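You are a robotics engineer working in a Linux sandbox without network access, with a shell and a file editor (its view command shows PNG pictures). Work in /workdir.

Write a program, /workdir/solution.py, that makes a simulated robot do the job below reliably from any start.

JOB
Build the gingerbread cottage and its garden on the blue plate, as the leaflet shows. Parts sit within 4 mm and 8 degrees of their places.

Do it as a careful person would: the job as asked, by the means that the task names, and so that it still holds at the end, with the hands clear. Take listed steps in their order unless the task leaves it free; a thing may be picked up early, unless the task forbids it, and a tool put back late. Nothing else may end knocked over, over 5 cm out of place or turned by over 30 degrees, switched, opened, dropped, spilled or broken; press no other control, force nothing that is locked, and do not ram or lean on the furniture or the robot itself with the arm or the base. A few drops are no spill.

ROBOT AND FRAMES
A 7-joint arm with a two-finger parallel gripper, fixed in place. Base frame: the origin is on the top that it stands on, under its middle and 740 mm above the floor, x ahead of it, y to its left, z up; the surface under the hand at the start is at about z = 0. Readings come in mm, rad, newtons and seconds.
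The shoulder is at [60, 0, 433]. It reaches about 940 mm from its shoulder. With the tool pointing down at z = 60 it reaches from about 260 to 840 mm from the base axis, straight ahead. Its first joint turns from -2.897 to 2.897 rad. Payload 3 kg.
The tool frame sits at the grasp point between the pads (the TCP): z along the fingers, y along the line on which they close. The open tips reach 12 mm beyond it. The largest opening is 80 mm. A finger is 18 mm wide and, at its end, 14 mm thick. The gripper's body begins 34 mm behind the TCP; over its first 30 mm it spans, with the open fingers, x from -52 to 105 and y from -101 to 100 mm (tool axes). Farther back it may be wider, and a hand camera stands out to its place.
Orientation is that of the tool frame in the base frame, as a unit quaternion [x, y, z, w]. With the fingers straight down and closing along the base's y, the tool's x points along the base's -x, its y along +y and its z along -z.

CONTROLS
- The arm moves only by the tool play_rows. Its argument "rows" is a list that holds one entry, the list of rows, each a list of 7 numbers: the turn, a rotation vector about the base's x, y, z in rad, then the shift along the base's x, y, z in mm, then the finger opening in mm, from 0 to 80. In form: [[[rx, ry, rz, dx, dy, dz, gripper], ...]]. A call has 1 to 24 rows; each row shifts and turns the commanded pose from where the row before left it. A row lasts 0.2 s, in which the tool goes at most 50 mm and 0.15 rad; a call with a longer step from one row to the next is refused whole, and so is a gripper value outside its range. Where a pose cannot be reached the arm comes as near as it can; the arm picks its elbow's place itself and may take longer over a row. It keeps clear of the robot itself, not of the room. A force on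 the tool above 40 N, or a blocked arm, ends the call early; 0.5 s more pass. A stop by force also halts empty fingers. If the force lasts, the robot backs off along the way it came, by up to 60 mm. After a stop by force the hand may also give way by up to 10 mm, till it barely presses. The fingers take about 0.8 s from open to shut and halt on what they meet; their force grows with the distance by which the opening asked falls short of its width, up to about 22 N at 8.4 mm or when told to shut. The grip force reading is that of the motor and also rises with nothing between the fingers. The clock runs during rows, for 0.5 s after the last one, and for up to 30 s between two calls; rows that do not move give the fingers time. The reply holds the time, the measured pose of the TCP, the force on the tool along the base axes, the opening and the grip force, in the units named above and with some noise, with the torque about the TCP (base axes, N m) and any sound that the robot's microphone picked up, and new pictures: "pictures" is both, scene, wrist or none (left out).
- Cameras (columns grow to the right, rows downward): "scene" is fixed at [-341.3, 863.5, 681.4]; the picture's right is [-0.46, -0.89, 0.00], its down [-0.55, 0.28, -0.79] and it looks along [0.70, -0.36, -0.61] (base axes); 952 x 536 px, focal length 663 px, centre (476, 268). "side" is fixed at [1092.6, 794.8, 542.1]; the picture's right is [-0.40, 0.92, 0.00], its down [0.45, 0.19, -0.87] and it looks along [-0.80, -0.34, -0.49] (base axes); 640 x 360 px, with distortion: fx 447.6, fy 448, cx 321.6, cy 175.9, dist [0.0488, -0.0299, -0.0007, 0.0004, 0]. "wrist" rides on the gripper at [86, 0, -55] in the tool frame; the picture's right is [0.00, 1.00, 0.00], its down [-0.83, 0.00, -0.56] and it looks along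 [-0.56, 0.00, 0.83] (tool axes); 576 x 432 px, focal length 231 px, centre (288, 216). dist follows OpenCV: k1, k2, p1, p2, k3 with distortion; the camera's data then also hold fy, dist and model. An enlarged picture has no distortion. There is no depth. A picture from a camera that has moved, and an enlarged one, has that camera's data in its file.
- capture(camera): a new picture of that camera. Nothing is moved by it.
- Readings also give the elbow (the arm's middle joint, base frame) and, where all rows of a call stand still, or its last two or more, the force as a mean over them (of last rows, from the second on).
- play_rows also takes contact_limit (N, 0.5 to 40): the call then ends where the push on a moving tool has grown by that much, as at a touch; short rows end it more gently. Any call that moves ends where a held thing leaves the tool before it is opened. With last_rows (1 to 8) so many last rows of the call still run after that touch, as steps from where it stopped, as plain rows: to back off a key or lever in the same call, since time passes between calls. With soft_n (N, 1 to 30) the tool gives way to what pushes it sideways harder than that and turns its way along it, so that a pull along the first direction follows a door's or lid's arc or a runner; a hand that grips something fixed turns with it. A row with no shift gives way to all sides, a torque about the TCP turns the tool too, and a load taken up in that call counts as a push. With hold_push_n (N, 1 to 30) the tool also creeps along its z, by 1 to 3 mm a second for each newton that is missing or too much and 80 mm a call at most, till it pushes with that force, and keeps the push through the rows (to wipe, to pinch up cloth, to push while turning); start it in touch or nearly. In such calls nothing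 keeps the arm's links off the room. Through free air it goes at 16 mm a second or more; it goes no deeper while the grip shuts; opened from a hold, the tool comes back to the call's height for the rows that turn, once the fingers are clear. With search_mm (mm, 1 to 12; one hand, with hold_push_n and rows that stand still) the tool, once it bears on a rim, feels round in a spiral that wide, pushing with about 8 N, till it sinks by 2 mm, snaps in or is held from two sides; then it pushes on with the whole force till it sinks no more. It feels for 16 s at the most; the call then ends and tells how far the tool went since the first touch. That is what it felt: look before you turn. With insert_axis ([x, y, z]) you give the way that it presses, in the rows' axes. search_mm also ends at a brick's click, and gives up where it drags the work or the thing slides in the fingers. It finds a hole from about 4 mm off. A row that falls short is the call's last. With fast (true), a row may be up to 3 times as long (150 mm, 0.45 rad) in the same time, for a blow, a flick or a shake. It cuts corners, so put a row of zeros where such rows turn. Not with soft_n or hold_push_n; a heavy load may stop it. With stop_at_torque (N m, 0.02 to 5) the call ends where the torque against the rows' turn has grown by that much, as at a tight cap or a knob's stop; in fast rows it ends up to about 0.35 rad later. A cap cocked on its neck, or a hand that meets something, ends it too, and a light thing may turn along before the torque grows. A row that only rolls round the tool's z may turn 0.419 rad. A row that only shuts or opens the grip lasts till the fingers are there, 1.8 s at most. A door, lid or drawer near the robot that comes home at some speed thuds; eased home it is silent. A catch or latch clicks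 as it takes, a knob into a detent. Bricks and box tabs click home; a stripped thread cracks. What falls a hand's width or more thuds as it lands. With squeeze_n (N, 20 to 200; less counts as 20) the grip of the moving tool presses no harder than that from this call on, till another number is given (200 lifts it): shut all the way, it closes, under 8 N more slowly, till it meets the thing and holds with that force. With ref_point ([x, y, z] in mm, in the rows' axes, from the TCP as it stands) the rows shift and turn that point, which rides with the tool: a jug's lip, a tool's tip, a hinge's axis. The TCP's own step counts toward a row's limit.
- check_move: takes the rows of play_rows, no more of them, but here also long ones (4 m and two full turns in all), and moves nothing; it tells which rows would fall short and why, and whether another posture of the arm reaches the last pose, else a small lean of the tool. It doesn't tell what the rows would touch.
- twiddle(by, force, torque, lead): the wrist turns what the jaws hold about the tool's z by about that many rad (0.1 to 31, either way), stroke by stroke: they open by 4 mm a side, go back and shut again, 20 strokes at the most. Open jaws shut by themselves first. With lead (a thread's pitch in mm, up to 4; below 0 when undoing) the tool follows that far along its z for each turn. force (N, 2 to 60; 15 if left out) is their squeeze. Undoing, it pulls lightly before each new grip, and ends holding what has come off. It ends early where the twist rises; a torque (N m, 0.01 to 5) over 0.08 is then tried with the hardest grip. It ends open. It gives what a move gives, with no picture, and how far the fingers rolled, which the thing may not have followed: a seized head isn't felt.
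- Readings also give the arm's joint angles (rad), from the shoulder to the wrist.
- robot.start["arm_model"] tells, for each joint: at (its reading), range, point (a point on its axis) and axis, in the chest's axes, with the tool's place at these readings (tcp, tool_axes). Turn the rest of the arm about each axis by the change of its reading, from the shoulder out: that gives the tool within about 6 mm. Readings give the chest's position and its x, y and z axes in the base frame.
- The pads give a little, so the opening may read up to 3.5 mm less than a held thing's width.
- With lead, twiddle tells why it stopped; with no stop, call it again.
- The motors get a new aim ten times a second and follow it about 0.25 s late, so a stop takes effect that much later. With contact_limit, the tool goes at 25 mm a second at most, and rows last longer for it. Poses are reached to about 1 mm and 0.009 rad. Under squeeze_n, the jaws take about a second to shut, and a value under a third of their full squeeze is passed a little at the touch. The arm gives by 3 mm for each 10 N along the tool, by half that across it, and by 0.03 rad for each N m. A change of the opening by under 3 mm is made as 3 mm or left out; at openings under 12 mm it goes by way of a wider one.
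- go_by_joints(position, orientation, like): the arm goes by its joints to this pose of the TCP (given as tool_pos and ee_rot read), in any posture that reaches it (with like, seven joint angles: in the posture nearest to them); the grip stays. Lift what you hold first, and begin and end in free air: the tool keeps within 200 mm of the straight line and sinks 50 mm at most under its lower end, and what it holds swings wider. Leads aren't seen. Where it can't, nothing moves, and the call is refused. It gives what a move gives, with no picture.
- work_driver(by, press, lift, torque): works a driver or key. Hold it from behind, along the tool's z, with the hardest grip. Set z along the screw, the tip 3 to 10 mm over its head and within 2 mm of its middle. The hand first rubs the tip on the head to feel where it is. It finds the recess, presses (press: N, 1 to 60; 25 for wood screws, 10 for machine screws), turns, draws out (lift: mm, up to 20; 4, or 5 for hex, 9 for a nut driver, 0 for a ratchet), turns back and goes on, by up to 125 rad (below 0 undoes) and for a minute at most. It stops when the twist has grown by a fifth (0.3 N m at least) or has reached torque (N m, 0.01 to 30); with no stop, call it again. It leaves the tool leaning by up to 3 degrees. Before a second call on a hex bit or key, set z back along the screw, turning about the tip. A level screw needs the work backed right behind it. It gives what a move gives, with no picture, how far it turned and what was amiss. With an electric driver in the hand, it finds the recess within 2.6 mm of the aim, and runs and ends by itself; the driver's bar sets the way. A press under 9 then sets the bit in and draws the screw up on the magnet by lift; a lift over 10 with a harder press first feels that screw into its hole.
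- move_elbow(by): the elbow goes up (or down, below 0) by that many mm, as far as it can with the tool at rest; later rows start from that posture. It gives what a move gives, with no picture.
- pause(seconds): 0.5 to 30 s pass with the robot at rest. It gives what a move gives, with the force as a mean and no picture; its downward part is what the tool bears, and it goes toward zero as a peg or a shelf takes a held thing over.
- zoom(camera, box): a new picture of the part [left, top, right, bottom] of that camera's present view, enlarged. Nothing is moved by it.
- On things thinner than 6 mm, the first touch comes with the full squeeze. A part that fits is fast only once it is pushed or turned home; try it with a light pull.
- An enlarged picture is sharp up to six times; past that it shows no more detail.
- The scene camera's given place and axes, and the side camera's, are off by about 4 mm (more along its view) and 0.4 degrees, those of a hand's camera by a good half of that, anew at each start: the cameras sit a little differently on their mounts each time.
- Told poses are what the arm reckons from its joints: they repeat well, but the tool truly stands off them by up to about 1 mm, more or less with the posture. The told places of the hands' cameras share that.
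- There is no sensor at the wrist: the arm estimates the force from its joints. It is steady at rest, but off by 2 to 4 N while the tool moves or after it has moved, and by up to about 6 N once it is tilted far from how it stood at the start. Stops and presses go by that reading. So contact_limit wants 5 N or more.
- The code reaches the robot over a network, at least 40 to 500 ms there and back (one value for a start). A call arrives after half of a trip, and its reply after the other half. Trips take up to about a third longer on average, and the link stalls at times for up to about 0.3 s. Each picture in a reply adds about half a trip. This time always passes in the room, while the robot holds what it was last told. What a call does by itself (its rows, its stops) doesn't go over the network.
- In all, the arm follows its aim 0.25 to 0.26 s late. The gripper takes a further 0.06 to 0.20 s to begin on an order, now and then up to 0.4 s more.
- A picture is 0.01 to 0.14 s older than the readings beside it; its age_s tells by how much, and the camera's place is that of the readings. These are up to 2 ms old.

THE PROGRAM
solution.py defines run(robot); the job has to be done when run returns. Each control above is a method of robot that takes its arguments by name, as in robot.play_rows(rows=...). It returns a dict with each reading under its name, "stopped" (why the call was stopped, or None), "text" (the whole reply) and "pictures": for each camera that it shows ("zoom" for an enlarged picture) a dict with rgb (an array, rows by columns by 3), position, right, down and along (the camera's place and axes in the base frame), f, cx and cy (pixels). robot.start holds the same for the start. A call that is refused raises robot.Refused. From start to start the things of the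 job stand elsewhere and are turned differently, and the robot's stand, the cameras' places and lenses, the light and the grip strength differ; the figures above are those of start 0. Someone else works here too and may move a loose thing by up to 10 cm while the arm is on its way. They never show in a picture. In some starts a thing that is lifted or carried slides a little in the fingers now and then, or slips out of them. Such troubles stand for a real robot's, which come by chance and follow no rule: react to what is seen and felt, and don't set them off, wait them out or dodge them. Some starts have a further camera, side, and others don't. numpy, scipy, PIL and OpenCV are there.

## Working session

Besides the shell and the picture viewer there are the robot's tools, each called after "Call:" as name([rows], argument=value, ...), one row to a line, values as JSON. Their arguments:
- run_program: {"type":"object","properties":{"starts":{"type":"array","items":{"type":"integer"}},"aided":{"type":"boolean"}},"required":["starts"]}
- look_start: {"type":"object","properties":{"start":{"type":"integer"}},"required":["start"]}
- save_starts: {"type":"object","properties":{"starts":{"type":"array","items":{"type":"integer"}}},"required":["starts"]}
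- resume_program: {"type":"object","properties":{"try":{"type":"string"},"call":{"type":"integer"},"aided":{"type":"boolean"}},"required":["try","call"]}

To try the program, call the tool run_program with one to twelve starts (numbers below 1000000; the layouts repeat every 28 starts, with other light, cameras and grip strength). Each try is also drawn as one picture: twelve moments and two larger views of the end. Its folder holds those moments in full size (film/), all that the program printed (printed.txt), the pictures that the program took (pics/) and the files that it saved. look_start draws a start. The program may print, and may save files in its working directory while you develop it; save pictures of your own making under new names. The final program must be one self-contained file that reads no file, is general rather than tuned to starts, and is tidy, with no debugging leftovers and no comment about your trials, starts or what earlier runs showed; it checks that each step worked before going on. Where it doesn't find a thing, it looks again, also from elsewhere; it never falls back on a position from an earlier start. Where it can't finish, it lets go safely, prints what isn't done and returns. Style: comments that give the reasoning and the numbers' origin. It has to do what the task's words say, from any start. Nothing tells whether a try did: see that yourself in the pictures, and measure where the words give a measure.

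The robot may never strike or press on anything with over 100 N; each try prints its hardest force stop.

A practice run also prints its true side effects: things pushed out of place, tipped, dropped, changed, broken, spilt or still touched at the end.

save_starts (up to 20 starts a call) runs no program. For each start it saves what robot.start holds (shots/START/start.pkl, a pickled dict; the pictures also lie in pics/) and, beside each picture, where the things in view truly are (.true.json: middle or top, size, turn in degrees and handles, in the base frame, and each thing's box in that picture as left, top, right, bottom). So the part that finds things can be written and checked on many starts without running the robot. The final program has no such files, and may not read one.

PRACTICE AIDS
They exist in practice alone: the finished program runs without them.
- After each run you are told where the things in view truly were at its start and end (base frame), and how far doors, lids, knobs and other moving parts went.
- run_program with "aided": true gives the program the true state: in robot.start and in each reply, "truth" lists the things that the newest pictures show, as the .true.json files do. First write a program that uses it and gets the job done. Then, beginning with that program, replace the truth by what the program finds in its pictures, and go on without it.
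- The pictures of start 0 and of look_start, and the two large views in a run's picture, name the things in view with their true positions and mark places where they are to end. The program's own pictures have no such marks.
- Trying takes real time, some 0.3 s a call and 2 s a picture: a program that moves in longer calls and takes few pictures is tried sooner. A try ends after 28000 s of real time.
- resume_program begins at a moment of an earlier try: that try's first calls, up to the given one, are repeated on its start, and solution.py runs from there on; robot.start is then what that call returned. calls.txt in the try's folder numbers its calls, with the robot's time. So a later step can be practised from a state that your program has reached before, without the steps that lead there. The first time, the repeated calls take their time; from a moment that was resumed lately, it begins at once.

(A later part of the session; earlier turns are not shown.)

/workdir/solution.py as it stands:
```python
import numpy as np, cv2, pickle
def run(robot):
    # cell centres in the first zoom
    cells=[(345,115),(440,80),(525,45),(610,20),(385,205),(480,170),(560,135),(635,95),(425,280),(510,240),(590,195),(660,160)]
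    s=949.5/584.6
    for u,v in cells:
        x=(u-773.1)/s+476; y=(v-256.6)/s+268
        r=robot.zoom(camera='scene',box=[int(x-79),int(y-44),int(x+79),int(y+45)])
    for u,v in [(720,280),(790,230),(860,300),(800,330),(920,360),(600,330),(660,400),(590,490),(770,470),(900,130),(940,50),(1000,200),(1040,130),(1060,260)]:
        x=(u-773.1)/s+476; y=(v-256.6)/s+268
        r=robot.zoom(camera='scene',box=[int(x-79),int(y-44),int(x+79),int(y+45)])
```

View /workdir/dev/a.png

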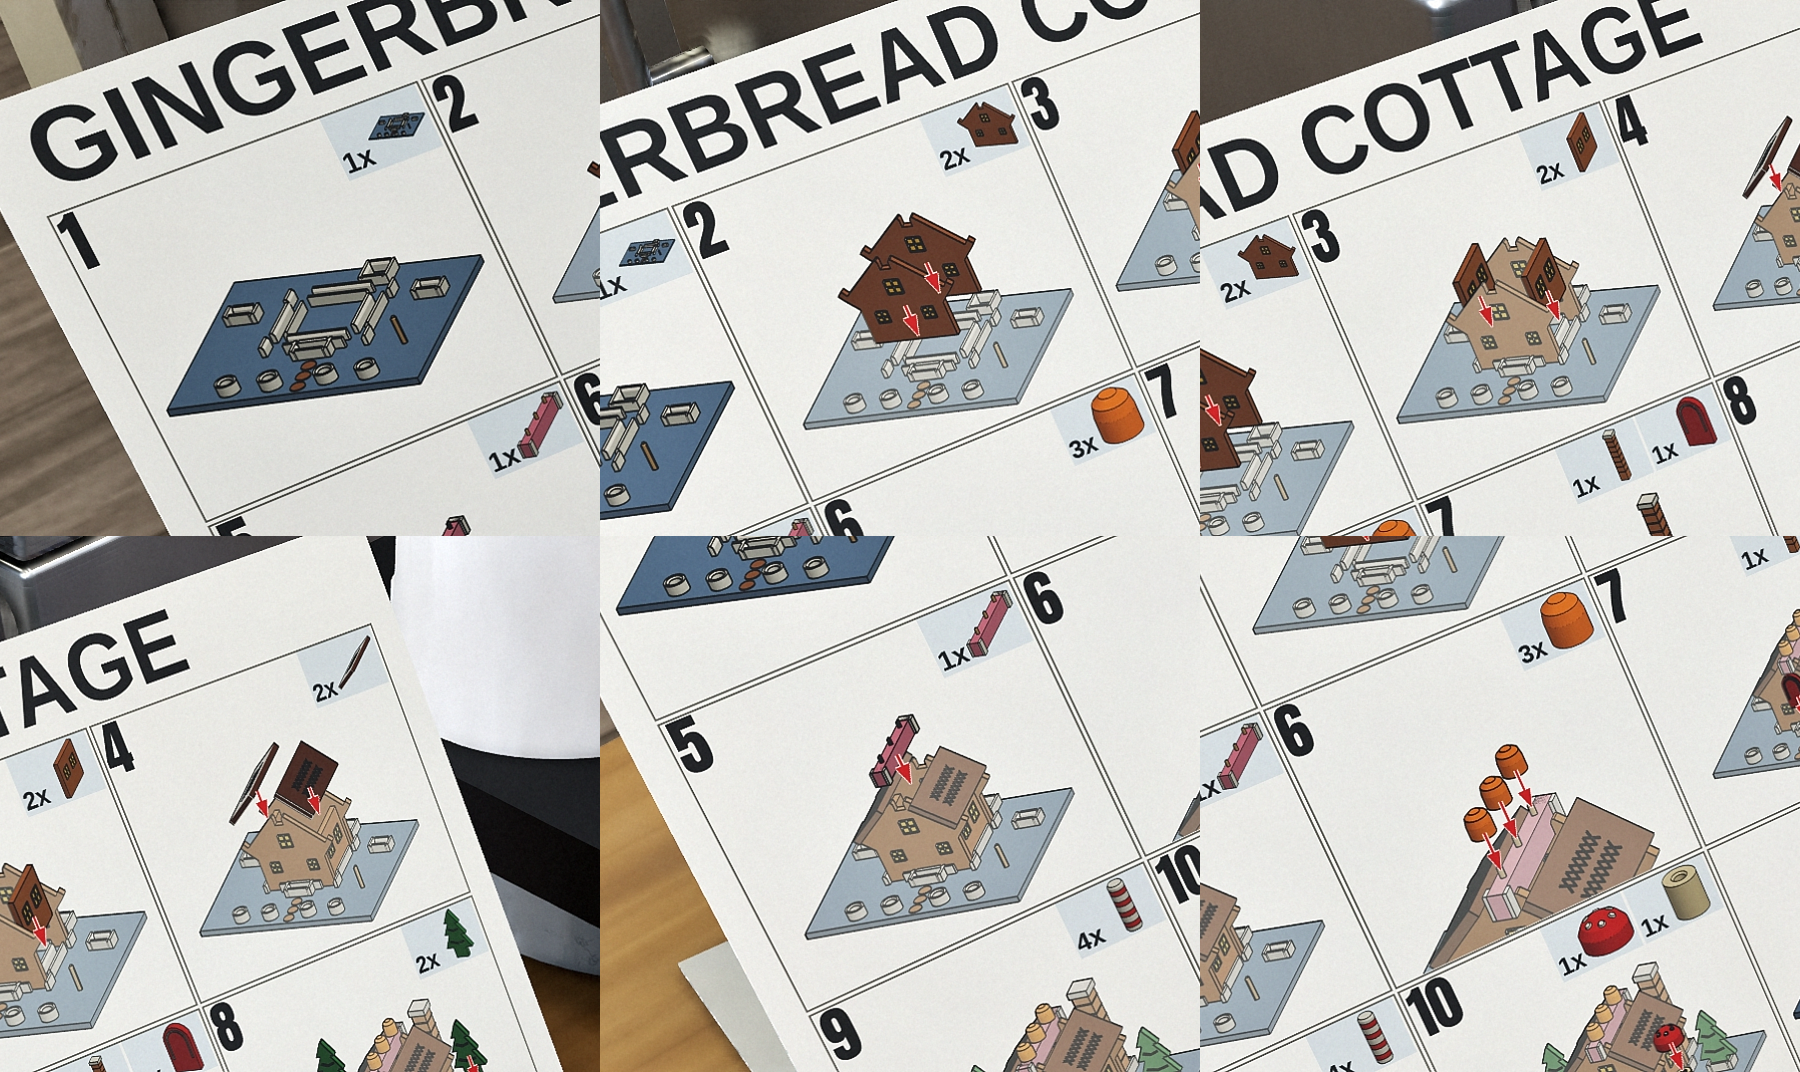

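View /workdir/dev/b.png

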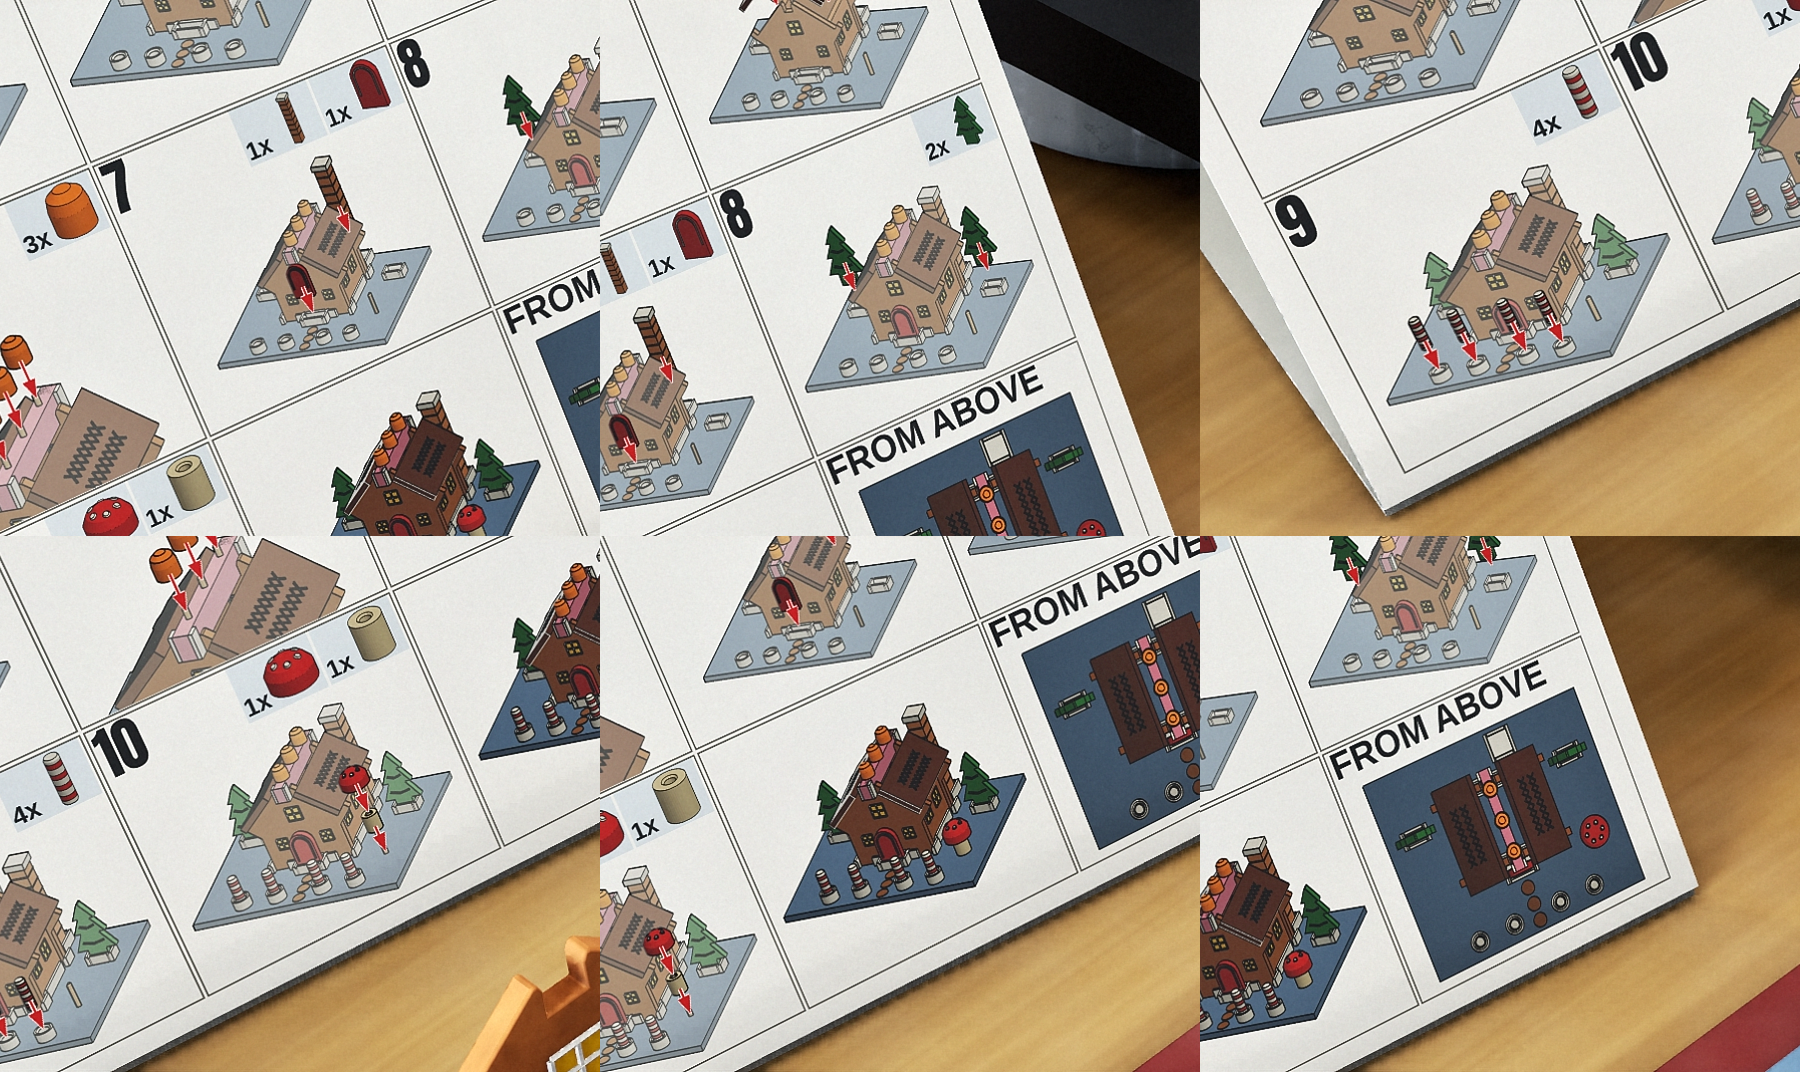

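View /workdir/dev/c.png

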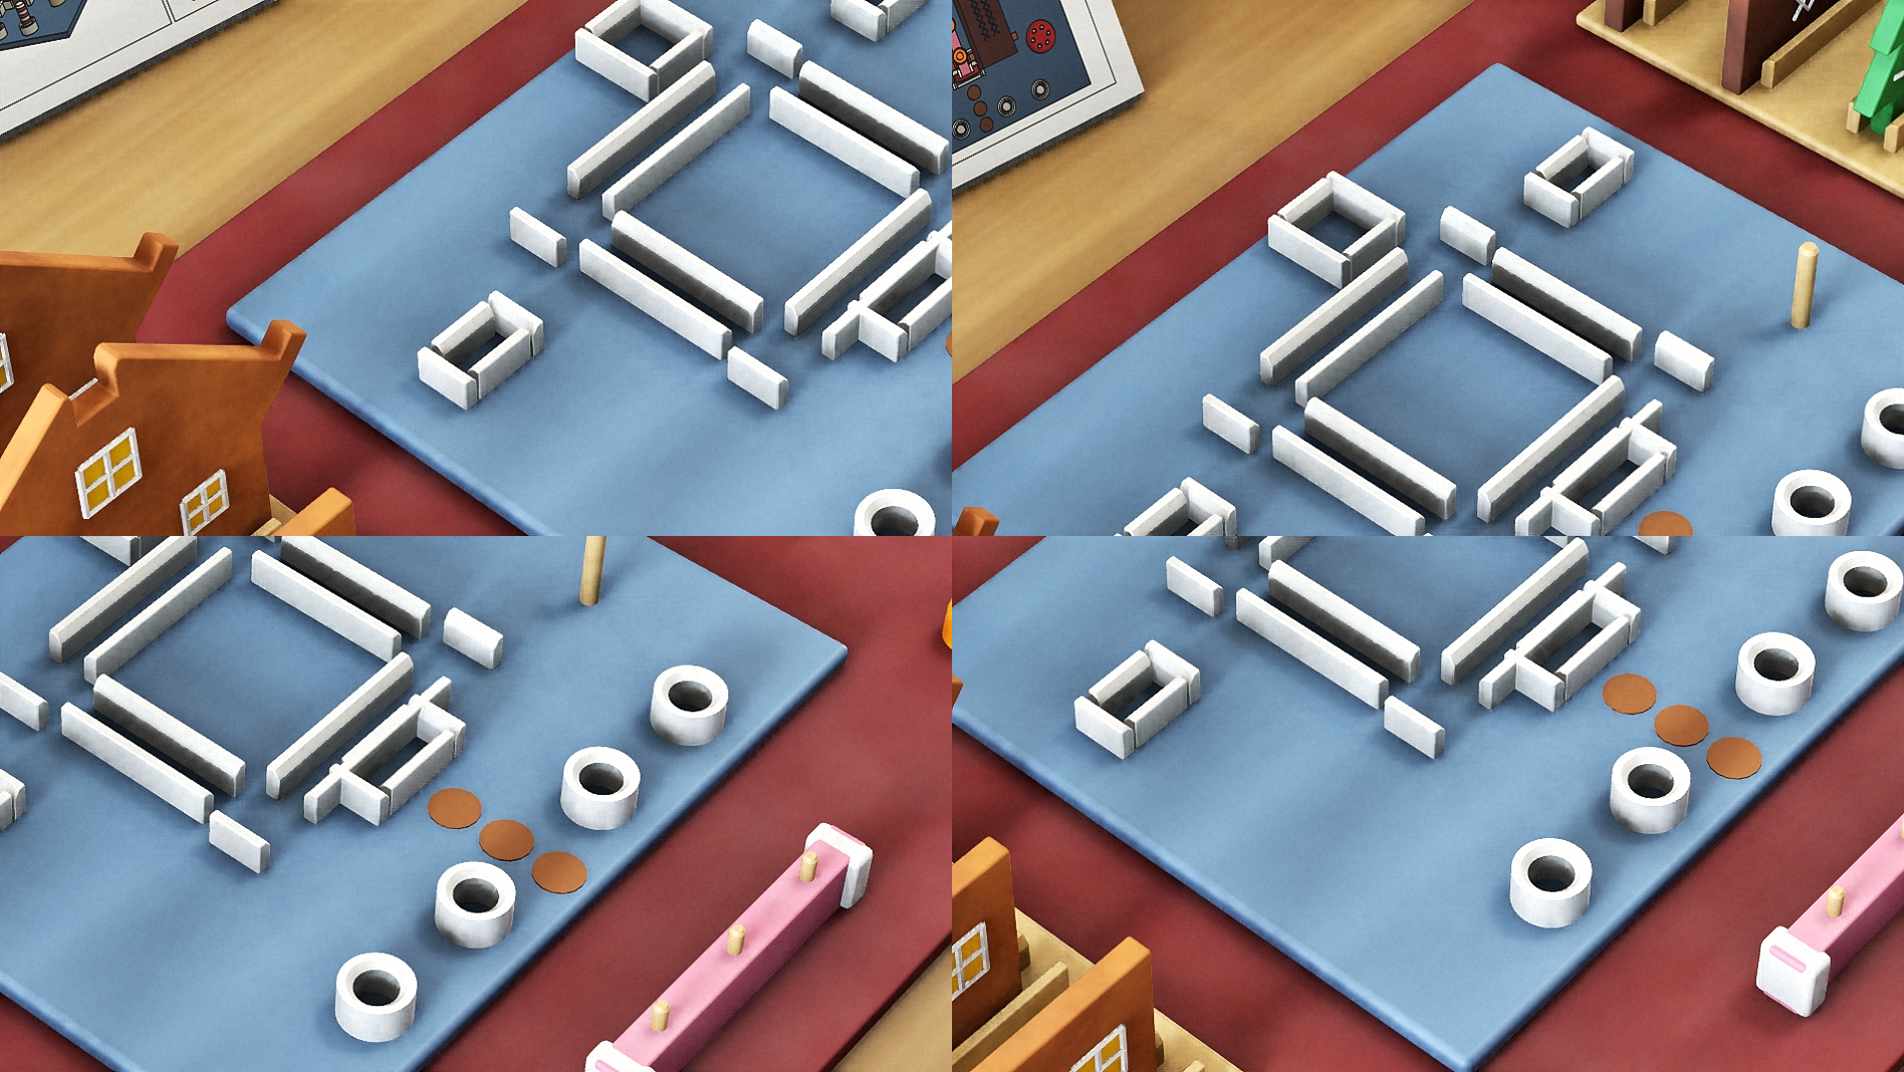

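View /workdir/dev/d.png

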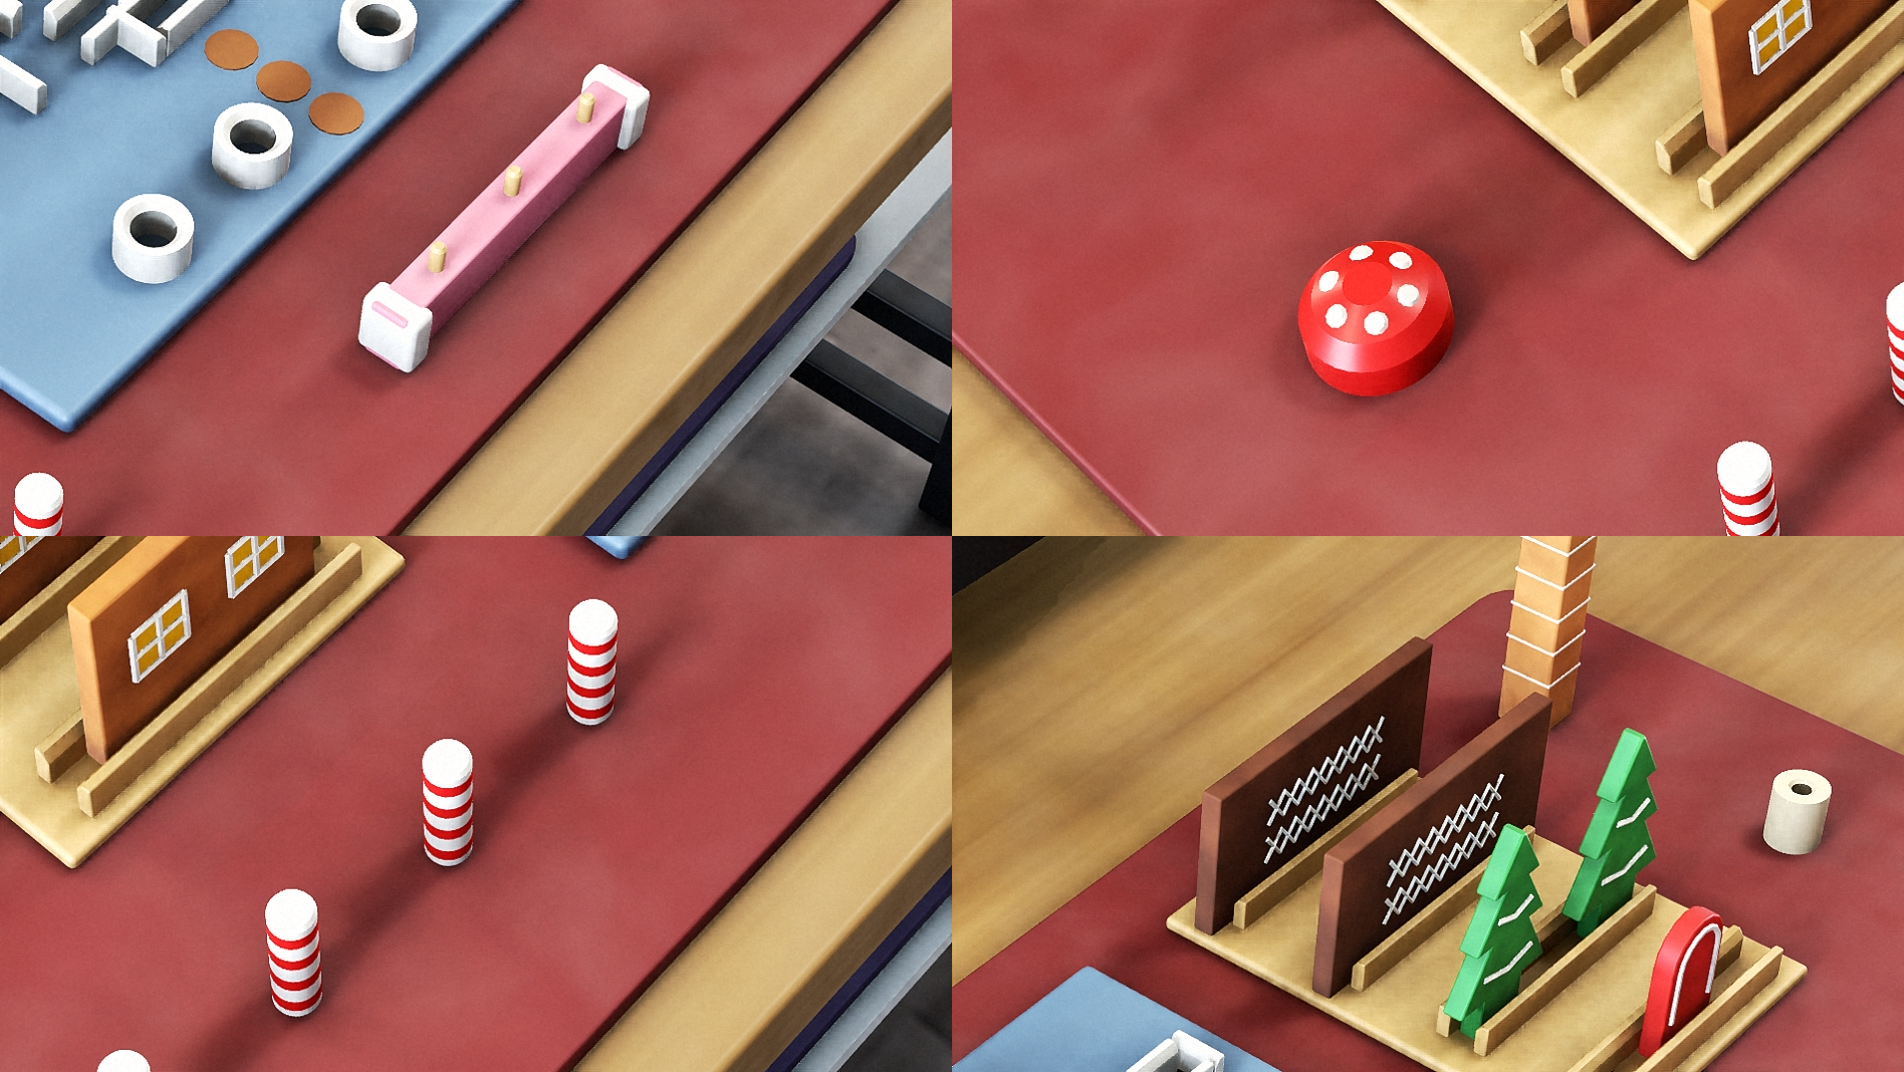

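View /workdir/dev/e.png

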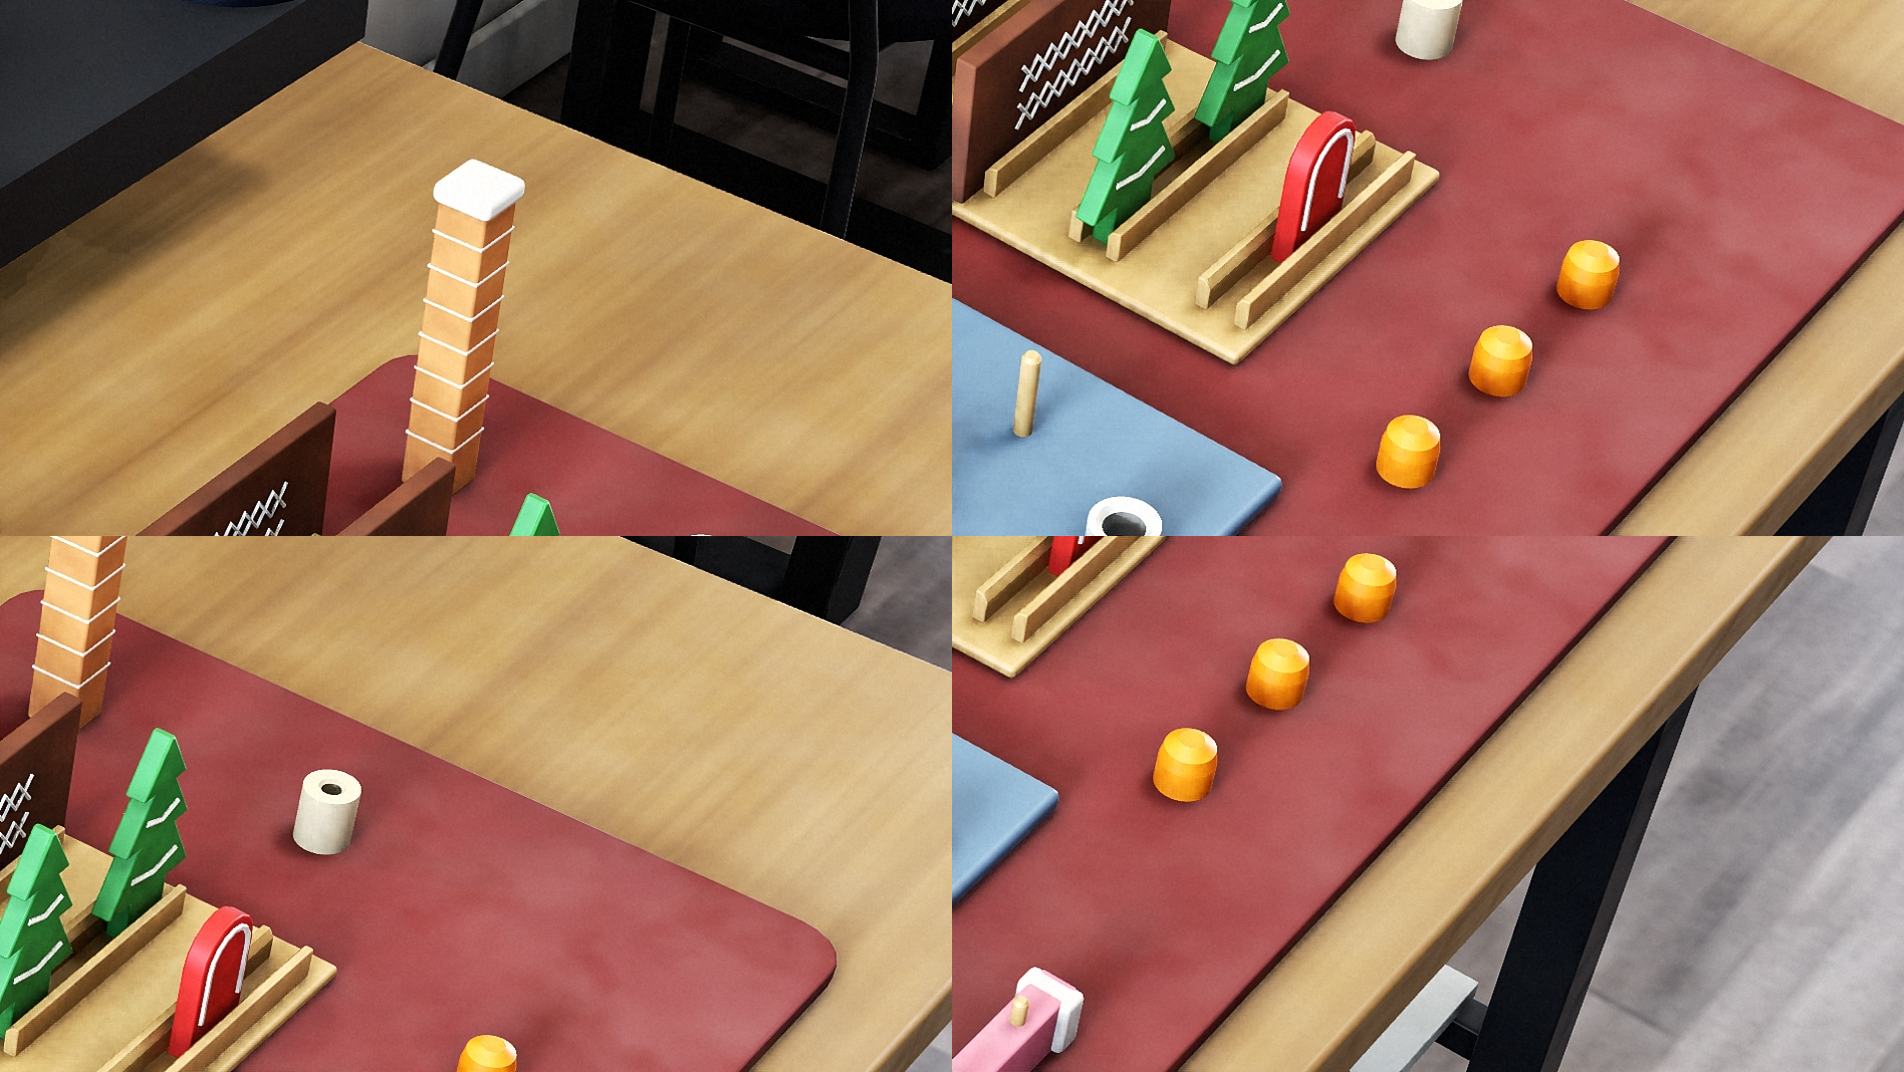

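```bash
cd /workdir; cat > dev/explib.py <<'E'
import numpy as np, cv2, pickle
from scipy.spatial.transform import Rotation as Rot
def Rz(a): return Rot.from_euler('z',a,degrees=True).as_matrix()
def Rx(a): return Rot.from_euler('x',a,degrees=True).as_matrix()
def Ry(a): return Rot.from_euler('y',a,degrees=True).as_matrix()
DOWN=np.diag([-1.,1,-1])
class A:
    def __init__(s,robot):
        s.r=robot; s.last=robot.start; s.g=80.; s.log=[]
        s.cp=s.p.copy(); s.cR=s.R.copy()
    @property
    def p(s): return np.array(s.last['tool_pos'],float)
    @property
    def R(s): return Rot.from_quat(s.last['ee_rot']).as_matrix()
    def go(s,p,R=None,g=None,step=40,still=0,**k):
        p=np.array(p,float); R=s.cR if R is None else R
        if g is not None: s.g=g
        d=p-s.cp; w=Rot.from_matrix(R@s.cR.T).as_rotvec()
        n=int(max(1,np.ceil(np.linalg.norm(d)/step),np.ceil(np.linalg.norm(w)/0.14)))
        rows=[[*map(float,w/n),*map(float,d/n),s.g]]*n+[[0,0,0,0,0,0,s.g]]*still
        while rows:
            s.last=s.r.play_rows(rows=[rows[:24]],**k); rows=rows[24:]
            if s.last['stopped']: print('STOP',s.last['stopped']); break
        s.cp=p; s.cR=R
        print('go',p.round(1),'err',(s.p-p).round(1),np.degrees(Rot.from_matrix(s.R@R.T).as_rotvec()).round(2),'q',s.last['joint angles'],'F',s.last['wrist_force'],'t',s.last['clock'])
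    def shot(s,tag,cam='wrist',at=None,zoom=1):
        if zoom==1: pic=s.r.capture(camera=cam)['pictures'][cam]
        else:
            if cam=='wrist':
                m=s.r.start['pictures']['wrist']; R0=Rot.from_quat(s.r.start['ee_rot']).as_matrix(); T=s.R@R0.T
                c=s.p+T@(m['position']-np.array(s.r.start['tool_pos'])); M=np.array([m['right'],m['down'],m['along']])@T.T
            else:
                m=s.r.start['pictures'][cam]; c=m['position']; M=np.array([m['right'],m['down'],m['along']])
            q=M@(np.array(at)-c); u=m['cx']+m['f']*q[0]/q[2]; v=m['cy']+m['f']*q[1]/q[2]
            H,W=m['rgb'].shape[:2]; w=W/zoom/2; h=H/zoom/2
            u=np.clip(u,w,W-w); v=np.clip(v,h,H-h)
            pic=s.r.zoom(camera=cam,box=[int(round(x)) for x in (u-w,v-h,u+w,v+h)])['pictures']['zoom']
        s.log.append(dict(tag=tag,cam=cam,pic=pic,p=s.p,R=s.R,q=s.last['joint angles'],width=s.last['width']))
        return pic
    def save(s): pickle.dump(s.log,open('log.pkl','wb'))
E
cat > dev/prog1.py <<'E'
def run(robot):
    a=A(robot)
    pl=[t for t in robot.start['truth'] if t['name']=='cottage plate'][0]
    P=np.array(pl['centre'][:2]+[0]); Rp=Rz(pl['yaw'])
    W=lambda x,y,z: P+Rp@np.array([x,y,0])+[0,0,z]
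    a.go([*a.p[:2],330])
    a.go(W(0,0,330),DOWN)
    print(a.last['text'])
    def view(tag,tgt,yaw,dist,zooms,tilt=0,back=0.25):
        R=Rz(yaw)@DOWN
        cam=tgt+np.array([0,0,dist])+R[:,0]*dist*back
        a.go(cam-R@np.array([86,0,-55]),R,still=1)
        for at,z in zooms: a.shot(tag,at=at,zoom=z)
    for yaw in (0,-45,90,170):
        view('plate',W(0,0,14),yaw,260,[(None,1),(W(0,0,14),2)],back=0.5)
        view('plate',W(0,0,14),yaw,200,[(W(x,y,20),2.5) for x in(-60,60) for y in (-55,55)],back=0.15)
    a.go(W(0,0,280),Rz(90)@DOWN)
    for yaw in (90,0):
        view('rackA',W(-235,20,60),yaw,230,[(None,1),(W(-235,20,60),2.5)],back=0.5)
    for yaw in (0,90):
        view('rackB',W(235,20,60),yaw,230,[(None,1),(W(235,20,60),2.5)],back=0.5)
    a.save()
E
cat dev/explib.py dev/prog1.py > solution.py
```

```text
(no output)
```

Call:
run_program(starts=[18], aided=true)

```text
start 18: the program ran to its end; ended at 50 s after 47 calls; force stops 0; side effects: none; picture: runs/006_start18/film.png
truly, at the start (base frame, mm): cottage plate middle [300.0, 465.0, 28.0], turned -180.0 degrees; gingerbread gable middle [535.0, 420.0, 67.0], turned -180.0 degrees; gingerbread gable middle [535.0, 370.0, 67.0], turned -180.0 degrees; gingerbread wall middle [535.0, 520.0, 46.0], turned -180.0 degrees; gingerbread wall middle [535.0, 470.0, 46.0], turned -180.0 degrees; gingerbread roof panel middle [65.0, 420.0, 42.0], turned -180.0 degrees; gingerbread roof panel middle [65.0, 370.0, 42.0], turned -180.0 degrees; wafer ridge middle [300.0, 625.0, 23.0], turned -90.0 degrees; orange gumdrop middle [130.0, 600.0, 17.0], turned -180.0 degrees; orange gumdrop middle [75.0, 600.0, 17.0], turned -180.0 degrees; orange gumdrop middle [20.0, 600.0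, 17.0], turned -180.0 degrees; biscuit door middle [65.0, 520.0, 39.0], turned -180.0 degrees; biscuit tree middle [99.0, 470.0, 53.0], turned -180.0 degrees; biscuit tree middle [31.0, 470.0, 53.0], turned -180.0 degrees; fudge chimney middle [-60.0, 380.0, 71.0], turned -180.0 degrees; peppermint post middle [640.0, 600.0, 28.0], turned -180.0 degrees
truly, at the end (base frame, mm): cottage plate middle [300.0, 465.0, 28.0], turned -180.0 degrees; gingerbread gable middle [535.0, 420.0, 67.0], turned -180.0 degrees; gingerbread gable middle [535.0, 370.0, 67.0], turned -180.0 degrees; gingerbread wall middle [535.0, 520.0, 46.0], turned -180.0 degrees; gingerbread wall middle [535.0, 470.0, 46.0], turned -180.0 degrees; gingerbread roof panel middle [65.0, 420.0, 42.0], turned -180.0 degrees; gingerbread roof panel middle [65.0, 370.0, 42.0], turned -180.0 degrees; wafer ridge middle [300.0, 625.0, 23.0], turned -90.0 degrees; orange gumdrop middle [130.0, 600.0, 17.0], turned -180.0 degrees; orange gumdrop middle [75.0, 600.0, 17.0], turned -180.0 degrees; orange gumdrop middle [20.0, 600.0, 17.0], turned -180.0 degrees; biscuit door middle [65.0, 520.0, 39.0], turned -180.0 degrees; biscuit tree middle [99.0, 470.0, 53.0], turned -180.0 degrees; biscuit tree middle [31.0, 470.0, 53.0], turned -180.0 degrees; fudge chimney middle [-60.0, 380.0, 71.0], turned -180.0 degrees; peppermint post middle [640.0, 600.0, 28.0], turned -180.0 degrees
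go [499.4 252.9 330. ] err [-0.4 -0.4  0.1] [0. 0. 0.] q [0.52, 0.014, 0.002, 2.335, 0.0, 0.792, 0.522] F [-1.7, -1.0, -0.4] t 1.1
go [300. 465. 330.] err [ 0.7 -0.8 -0.4] [0. 0. 0.] q [0.791, 0.061, 0.304, 2.278, -0.026, 0.805, 1.11] F [-2.2, -0.1, 0.0] t 4.2
clock: 4.2
tool_pos: [300.7, 464.2, 329.6]
ee_rot: [0.0, 1.0, 0.0, 0.0]
wrist_force: [-2.2, -0.1, 0.0]
ft_torque: [0.28, -0.31, -0.22]
width: 80.0
grasp_force: 0.1
joint angles: [0.791, 0.061, 0.304, 2.278, -0.026, 0.805, 1.11]
elbow: [112.1, 87.0, 744.0]
joints allow a turn about the tool's z of: [0.873, -4.712]
chest position: [0.1, 0.0, 433.0]
chest axes: [[1.0, 0.0, 0.0], [0.0, 1.0, 0.0], [0.0, 0.0, 1.0]]
go [256. 465. 219.] err [-0.1  0.   0. ] [0. 0. 0.] q [0.853, 0.255, 0.304, 2.382, -0.154, 0.52, 1.281] F [-2.9, -0.3, -0.7] t 6.5
go [356. 465. 159.] err [ 0.4 -0.4  0.1] [0. 0. 0.] q [0.775, 0.496, 0.209, 2.197, -0.22, 0.468, 1.157] F [-1.8, 0.2, -0.3] t 8.8
go [268.9 496.1 219. ] err [0.1 0.3 0.8] [-0.04 -0.11  0.08] q [1.042, 0.318, 0.126, 2.265, -0.077, 0.56, 2.011] F [-2.1, -0.1, 0.9] t 12.7
go [339.6 425.4 159. ] err [ 0.6 -0.8 -0.1] [ 0.11 -0.04  0.18] q [0.904, 0.405, 0.073, 2.353, -0.08, 0.382, 1.827] F [-1.1, -0.4, -0.7] t 15.1
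go [300. 421. 219.] err [ 1.  -0.8 -0.2] [-0.08 -0.08  0.16] q [0.44, 0.243, 0.579, 2.447, -0.281, 0.508, -0.323] F [-2.5, 0.5, -1.0] t 21.1
go [300. 521. 159.] err [ 1.  -1.  -0.5] [-0.16 -0.16  0.08] q [0.67, 0.588, 0.443, 2.098, -0.476, 0.555, -0.11] F [-1.5, 0.5, 0.6] t 23.4
go [343.3 457.4 219. ] err [ 0.5 -1.6 -0.2] [ 0.34 -0.03  0.02] q [0.175, 0.464, 0.815, 2.244, -0.572, 0.642, -1.559] F [-2.0, 0.4, -0.4] t 27.9
go [244.9 474.7 159. ] err [ 0.3 -1.2 -0.4] [ 0.34 -0.03 -0.1 ] q [0.426, 0.548, 0.691, 2.307, -0.747, 0.51, -1.246] F [-0.9, 0.4, 0.4] t 30.1
go [300. 465. 280.] err [ 0.4 -1.5 -0.1] [ 0.32 -0.   -0.32] q [0.386, 0.194, 0.702, 2.313, -0.194, 0.686, -0.337] F [-2.0, 0.6, -0.8] t 34.4
go [535. 416. 235.] err [ 0.8 -2.2 -0.1] [ 0.16 -0.    0.  ] q [0.264, 0.557, 0.483, 1.897, -0.356, 0.77, -0.627] F [-1.9, 0.3, -0.4] t 37.0
go [506. 445. 235.] err [ 0.8 -1.5 -0.3] [ 0.23  0.   -0.23] q [0.583, 0.506, 0.209, 1.913, -0.145, 0.737, 0.876] F [-1.5, -0.1, 0.3] t 41.1
go [ 36. 445. 235.] err [ 0.5 -2.   0. ] [ 0.    0.   -0.11] q [1.049, 0.079, 0.56, 2.588, -0.089, 0.487, 1.689] F [-2.7, -0.5, 0.8] t 45.2
go [ 65. 416. 235.] err [ 0.1 -1.1 -0.4] [-0.08  0.08  0.16] q [0.941, 0.0, 0.618, 2.681, 0.003, 0.463, -0.016] F [-2.8, 0.6, 0.1] t 49.3
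```

```bash
cd /workdir; ls runs/006_start18 | head; python3 -c "
import pickle,cv2,numpy as np
L=pickle.load(open('runs/006_start18/log.pkl','rb'))
print(len(L),[ (l['pic']['rgb'].shape,l['pic']['f']) for l in L[:6]])
I=[l['pic']['rgb'][...,::-1] for l in L]
cv2.imwrite('dev/a.jpg',np.vstack([np.hstack([I[0],I[1],I[2]]),np.hstack([I[25],I[27],I[29]])]))
for l in L[:32:3]:
    p=l['pic']; print((l['R'].T@(p['position']-l['p'])).round(2),(l['R'].T@p['along']).round(4),(l['R'].T@p['right']).round(4))
print()
for s in range(8):
    d=pickle.load(open(f'shots/{s}/start.pkl','rb')); p=d['pictures']['wrist']
    from scipy.spatial.transform import Rotation as Rot
    R=Rot.from_quat(d['ee_rot']).as_matrix()
    print((R.T@(p['position']-d['tool_pos'])).round(2),(R.T@p['along']).round(4),(R.T@p['right']).round(4))
"
```

```text
calls.txt
film
film.png
log.pkl
pics
printed.txt
solution.py
32 [((432, 576, 3), 231.4), ((432, 576, 3), 462.8), ((432, 576, 3), 577.8), ((432, 576, 3), 579.5), ((432, 576, 3), 577.8), ((432, 576, 3), 577.8)]
[ 86.3  -0.9 -55.4] [-0.5613  0.0011  0.8276] [ 1.2e-03  1.0e+00 -6.0e-04]
[ 86.4  -0.8 -55.5] [-0.5611  0.0011  0.8278] [ 1.2e-03  1.0e+00 -4.0e-04]
[ 85.67  -1.33 -55.16] [-0.5605  0.0017  0.8282] [ 2.5e-03  1.0e+00 -3.0e-04]
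[ 86.1   -1.25 -55.74] [-0.5626 -0.      0.8268] [6.e-04 1.e+00 4.e-04]
[ 86.48   1.07 -55.68] [-5.625e-01  4.000e-04  8.268e-01] [-9.e-04  1.e+00 -1.e-03]
[ 86.56   1.07 -55.46] [-0.5631  0.0019  0.8264] [ 2.0e-04  1.0e+00 -2.1e-03]
[ 85.03   0.63 -55.75] [-5.633e-01  6.000e-04  8.262e-01] [-6.0000e-04  1.0001e+00 -1.1000e-03]
[ 85.3    0.83 -55.15] [-0.5633  0.0013  0.8263] [ 8.0000e-04  1.0001e+00 -1.2000e-03]
[ 86.64   1.   -55.35] [-0.5633  0.0014  0.8263] [ 6.0e-04  1.0e+00 -1.2e-03]
[ 86.49  -1.42 -55.41] [-0.5603  0.0024  0.8283] [ 3.5e-03  1.0e+00 -6.0e-04]
[ 86.78   0.92 -55.68] [-5.622e-01  1.000e-04  8.270e-01] [-0.0018  1.     -0.0014]

[ 8.441e+01 -6.000e-02 -5.543e+01] [-0.5633  0.0013  0.8263] [ 1.7e-03  1.0e+00 -4.0e-04]
[ 85.   -0.5 -55.1] [-5.630e-01  2.000e-04  8.265e-01] [1.6e-03 1.0e+00 9.0e-04]
[ 86.29  -1.13 -55.77] [-5.615e-01 -2.000e-04  8.275e-01] [-0.002  1.    -0.001]
[ 86.4  -0.9 -55.5] [-5.614e-01  5.000e-04  8.275e-01] [ 2.e-04  1.e+00 -5.e-04]
[ 86.5    0.17 -55.4 ] [-5.619e-01 -4.000e-04  8.271e-01] [-2.e-04  1.e+00  4.e-04]
[ 86.7   0.3 -55.6] [-0.5619  0.0011  0.8273] [ 0.      1.     -0.0013]
[ 85.08   0.77 -55.14] [-5.602e-01 -4.000e-04  8.283e-01] [-1.1e-03  1.0e+00 -2.0e-04]
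[ 85.1  -0.8 -55.2] [-5.612e-01  6.000e-04  8.276e-01] [ 0.e+00  1.e+00 -6.e-04]
```

View /workdir/dev/a.jpg

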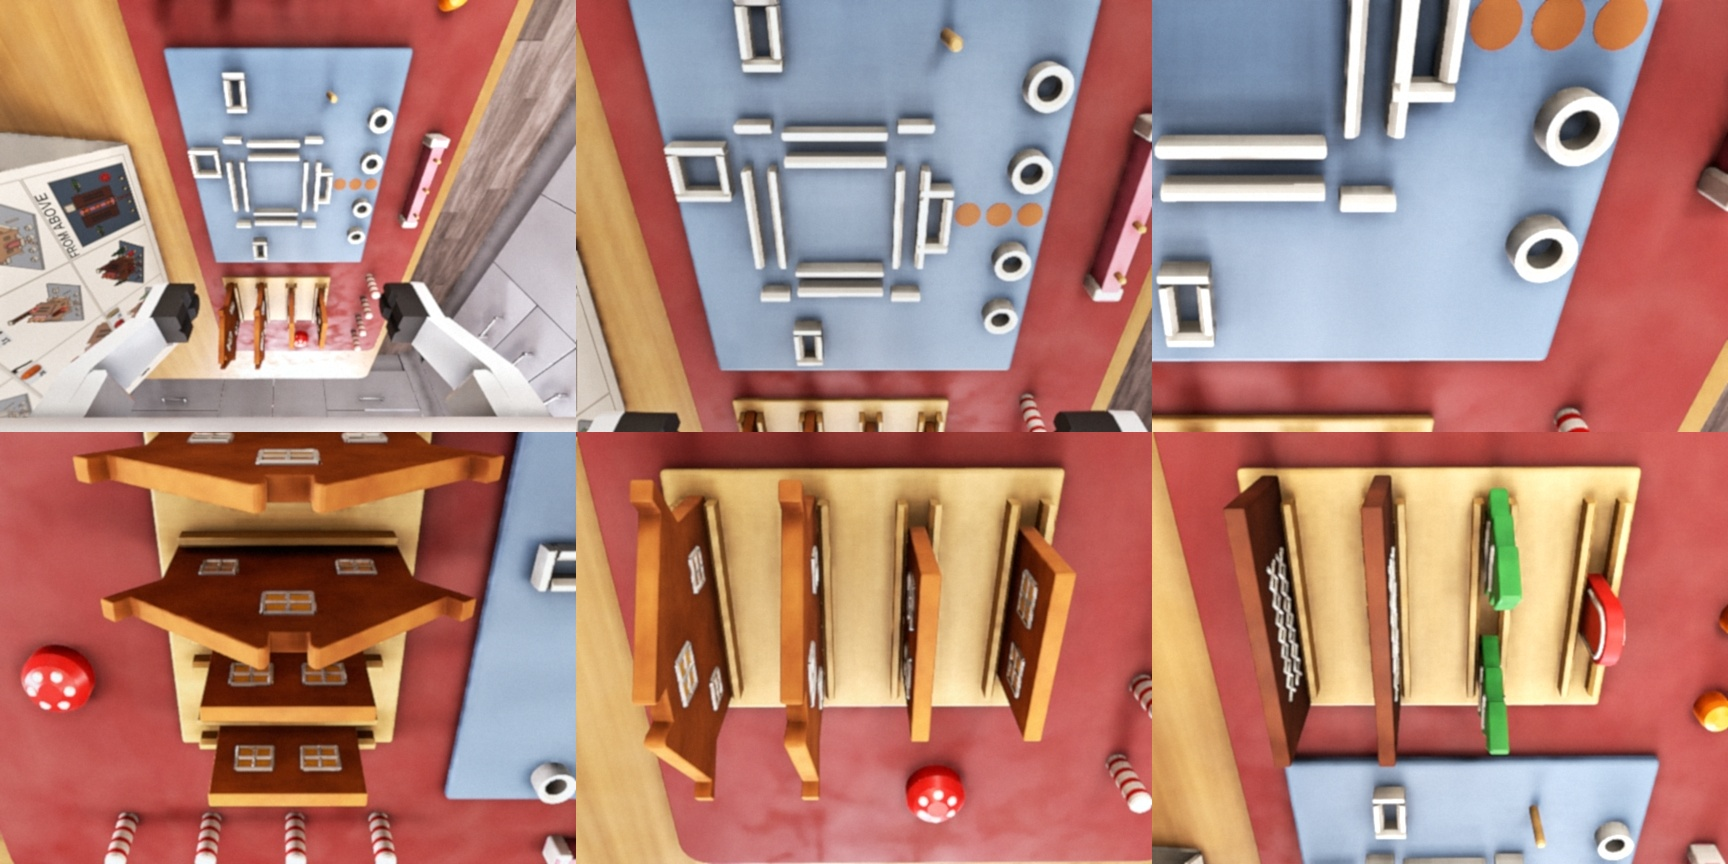

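```bash
cd /workdir; cat > dev/tools.py <<'E'
import numpy as np, cv2, pickle, json
from scipy.spatial.transform import Rotation as Rot
def Rz(a): return Rot.from_euler('z',a,degrees=True).as_matrix()
def proj(p,X):
    M=np.array([p['right'],p['down'],p['along']]); q=(X-np.array(p['position']))@M.T
    return q[...,:2]/q[...,2:]*p['f']+[p['cx'],p['cy']]
def rect(p,o,ex,ey,ur,vr,s=4,grid=10):
    u=np.arange(ur[0],ur[1],1/s); v=np.arange(vr[1],vr[0],-1/s)
    U,V=np.meshgrid(u,v); X=np.array(o)+U[...,None]*np.array(ex)+V[...,None]*np.array(ey)
    uv=proj(p,X).astype(np.float32)-0.5
    im=cv2.remap(p['rgb'][...,::-1].copy(),uv[...,0],uv[...,1],cv2.INTER_CUBIC)
    if grid:
        ov=im.copy()
        for a in range(int(np.ceil(ur[0]/grid))*grid,int(ur[1]),grid):
            x=int(round((a-ur[0])*s)); cv2.line(ov,(x,0),(x,im.shape[0]),(0,255,255),1)
            if a%(2*grid)==0: cv2.putText(im,str(a),(x+1,10),0,0.35,(255,255,255)); cv2.putText(ov,str(a),(x+1,10),0,0.35,(255,255,255))
        for a in range(int(np.ceil(vr[0]/grid))*grid,int(vr[1]),grid):
            y=int(round((vr[1]-a)*s)); cv2.line(ov,(0,y),(im.shape[1],y),(0,255,255),1)
            if a%(2*grid)==0: cv2.putText(im,str(a),(1,y-1),0,0.35,(255,255,255)); cv2.putText(ov,str(a),(1,y-1),0,0.35,(255,255,255))
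        im=cv2.addWeighted(im,0.7,ov,0.3,0)
    return im
def loadpic(path):
    p=json.load(open(path+'.json')); p['rgb']=cv2.imread(path+'.png')[...,::-1].copy()
    for k in('position','right','down','along'): p[k]=np.array(p[k])
    return p
E
python3 -c "
import sys; sys.path.insert(0,'dev')
from tools import *
L=pickle.load(open('runs/006_start18/log.pkl','rb'))
# median over many views at two heights
out=[]
for z in (14,25):
    ims=[rect(L[i]['pic'],[300,465,z],[-1,0,0],[0,-1,0],(-140,140),(-118,118),3.3,0).astype(float) for i in range(24) if i%6]
    A=np.array(ims); A[A.sum(-1)==0]=np.nan
    im=np.nan_to_num(np.nanmean(A,0)).astype(np.uint8)
    s=3.3
    for a in range(-140,140,20):
        x=int(round((a+140)*s)); im[:,x]=im[:,x]//2; cv2.putText(im,str(a),(x+1,10),0,0.35,(0,255,255))
    for a in range(-100,118,20):
        y=int(round((118-a)*s)); im[y]=im[y]//2; cv2.putText(im,str(a),(1,y-1),0,0.35,(0,255,255))
    out.append(im)
cv2.imwrite('dev/a.jpg',np.hstack(out))
" 2>/dev/null
```

```text
(no output)
```

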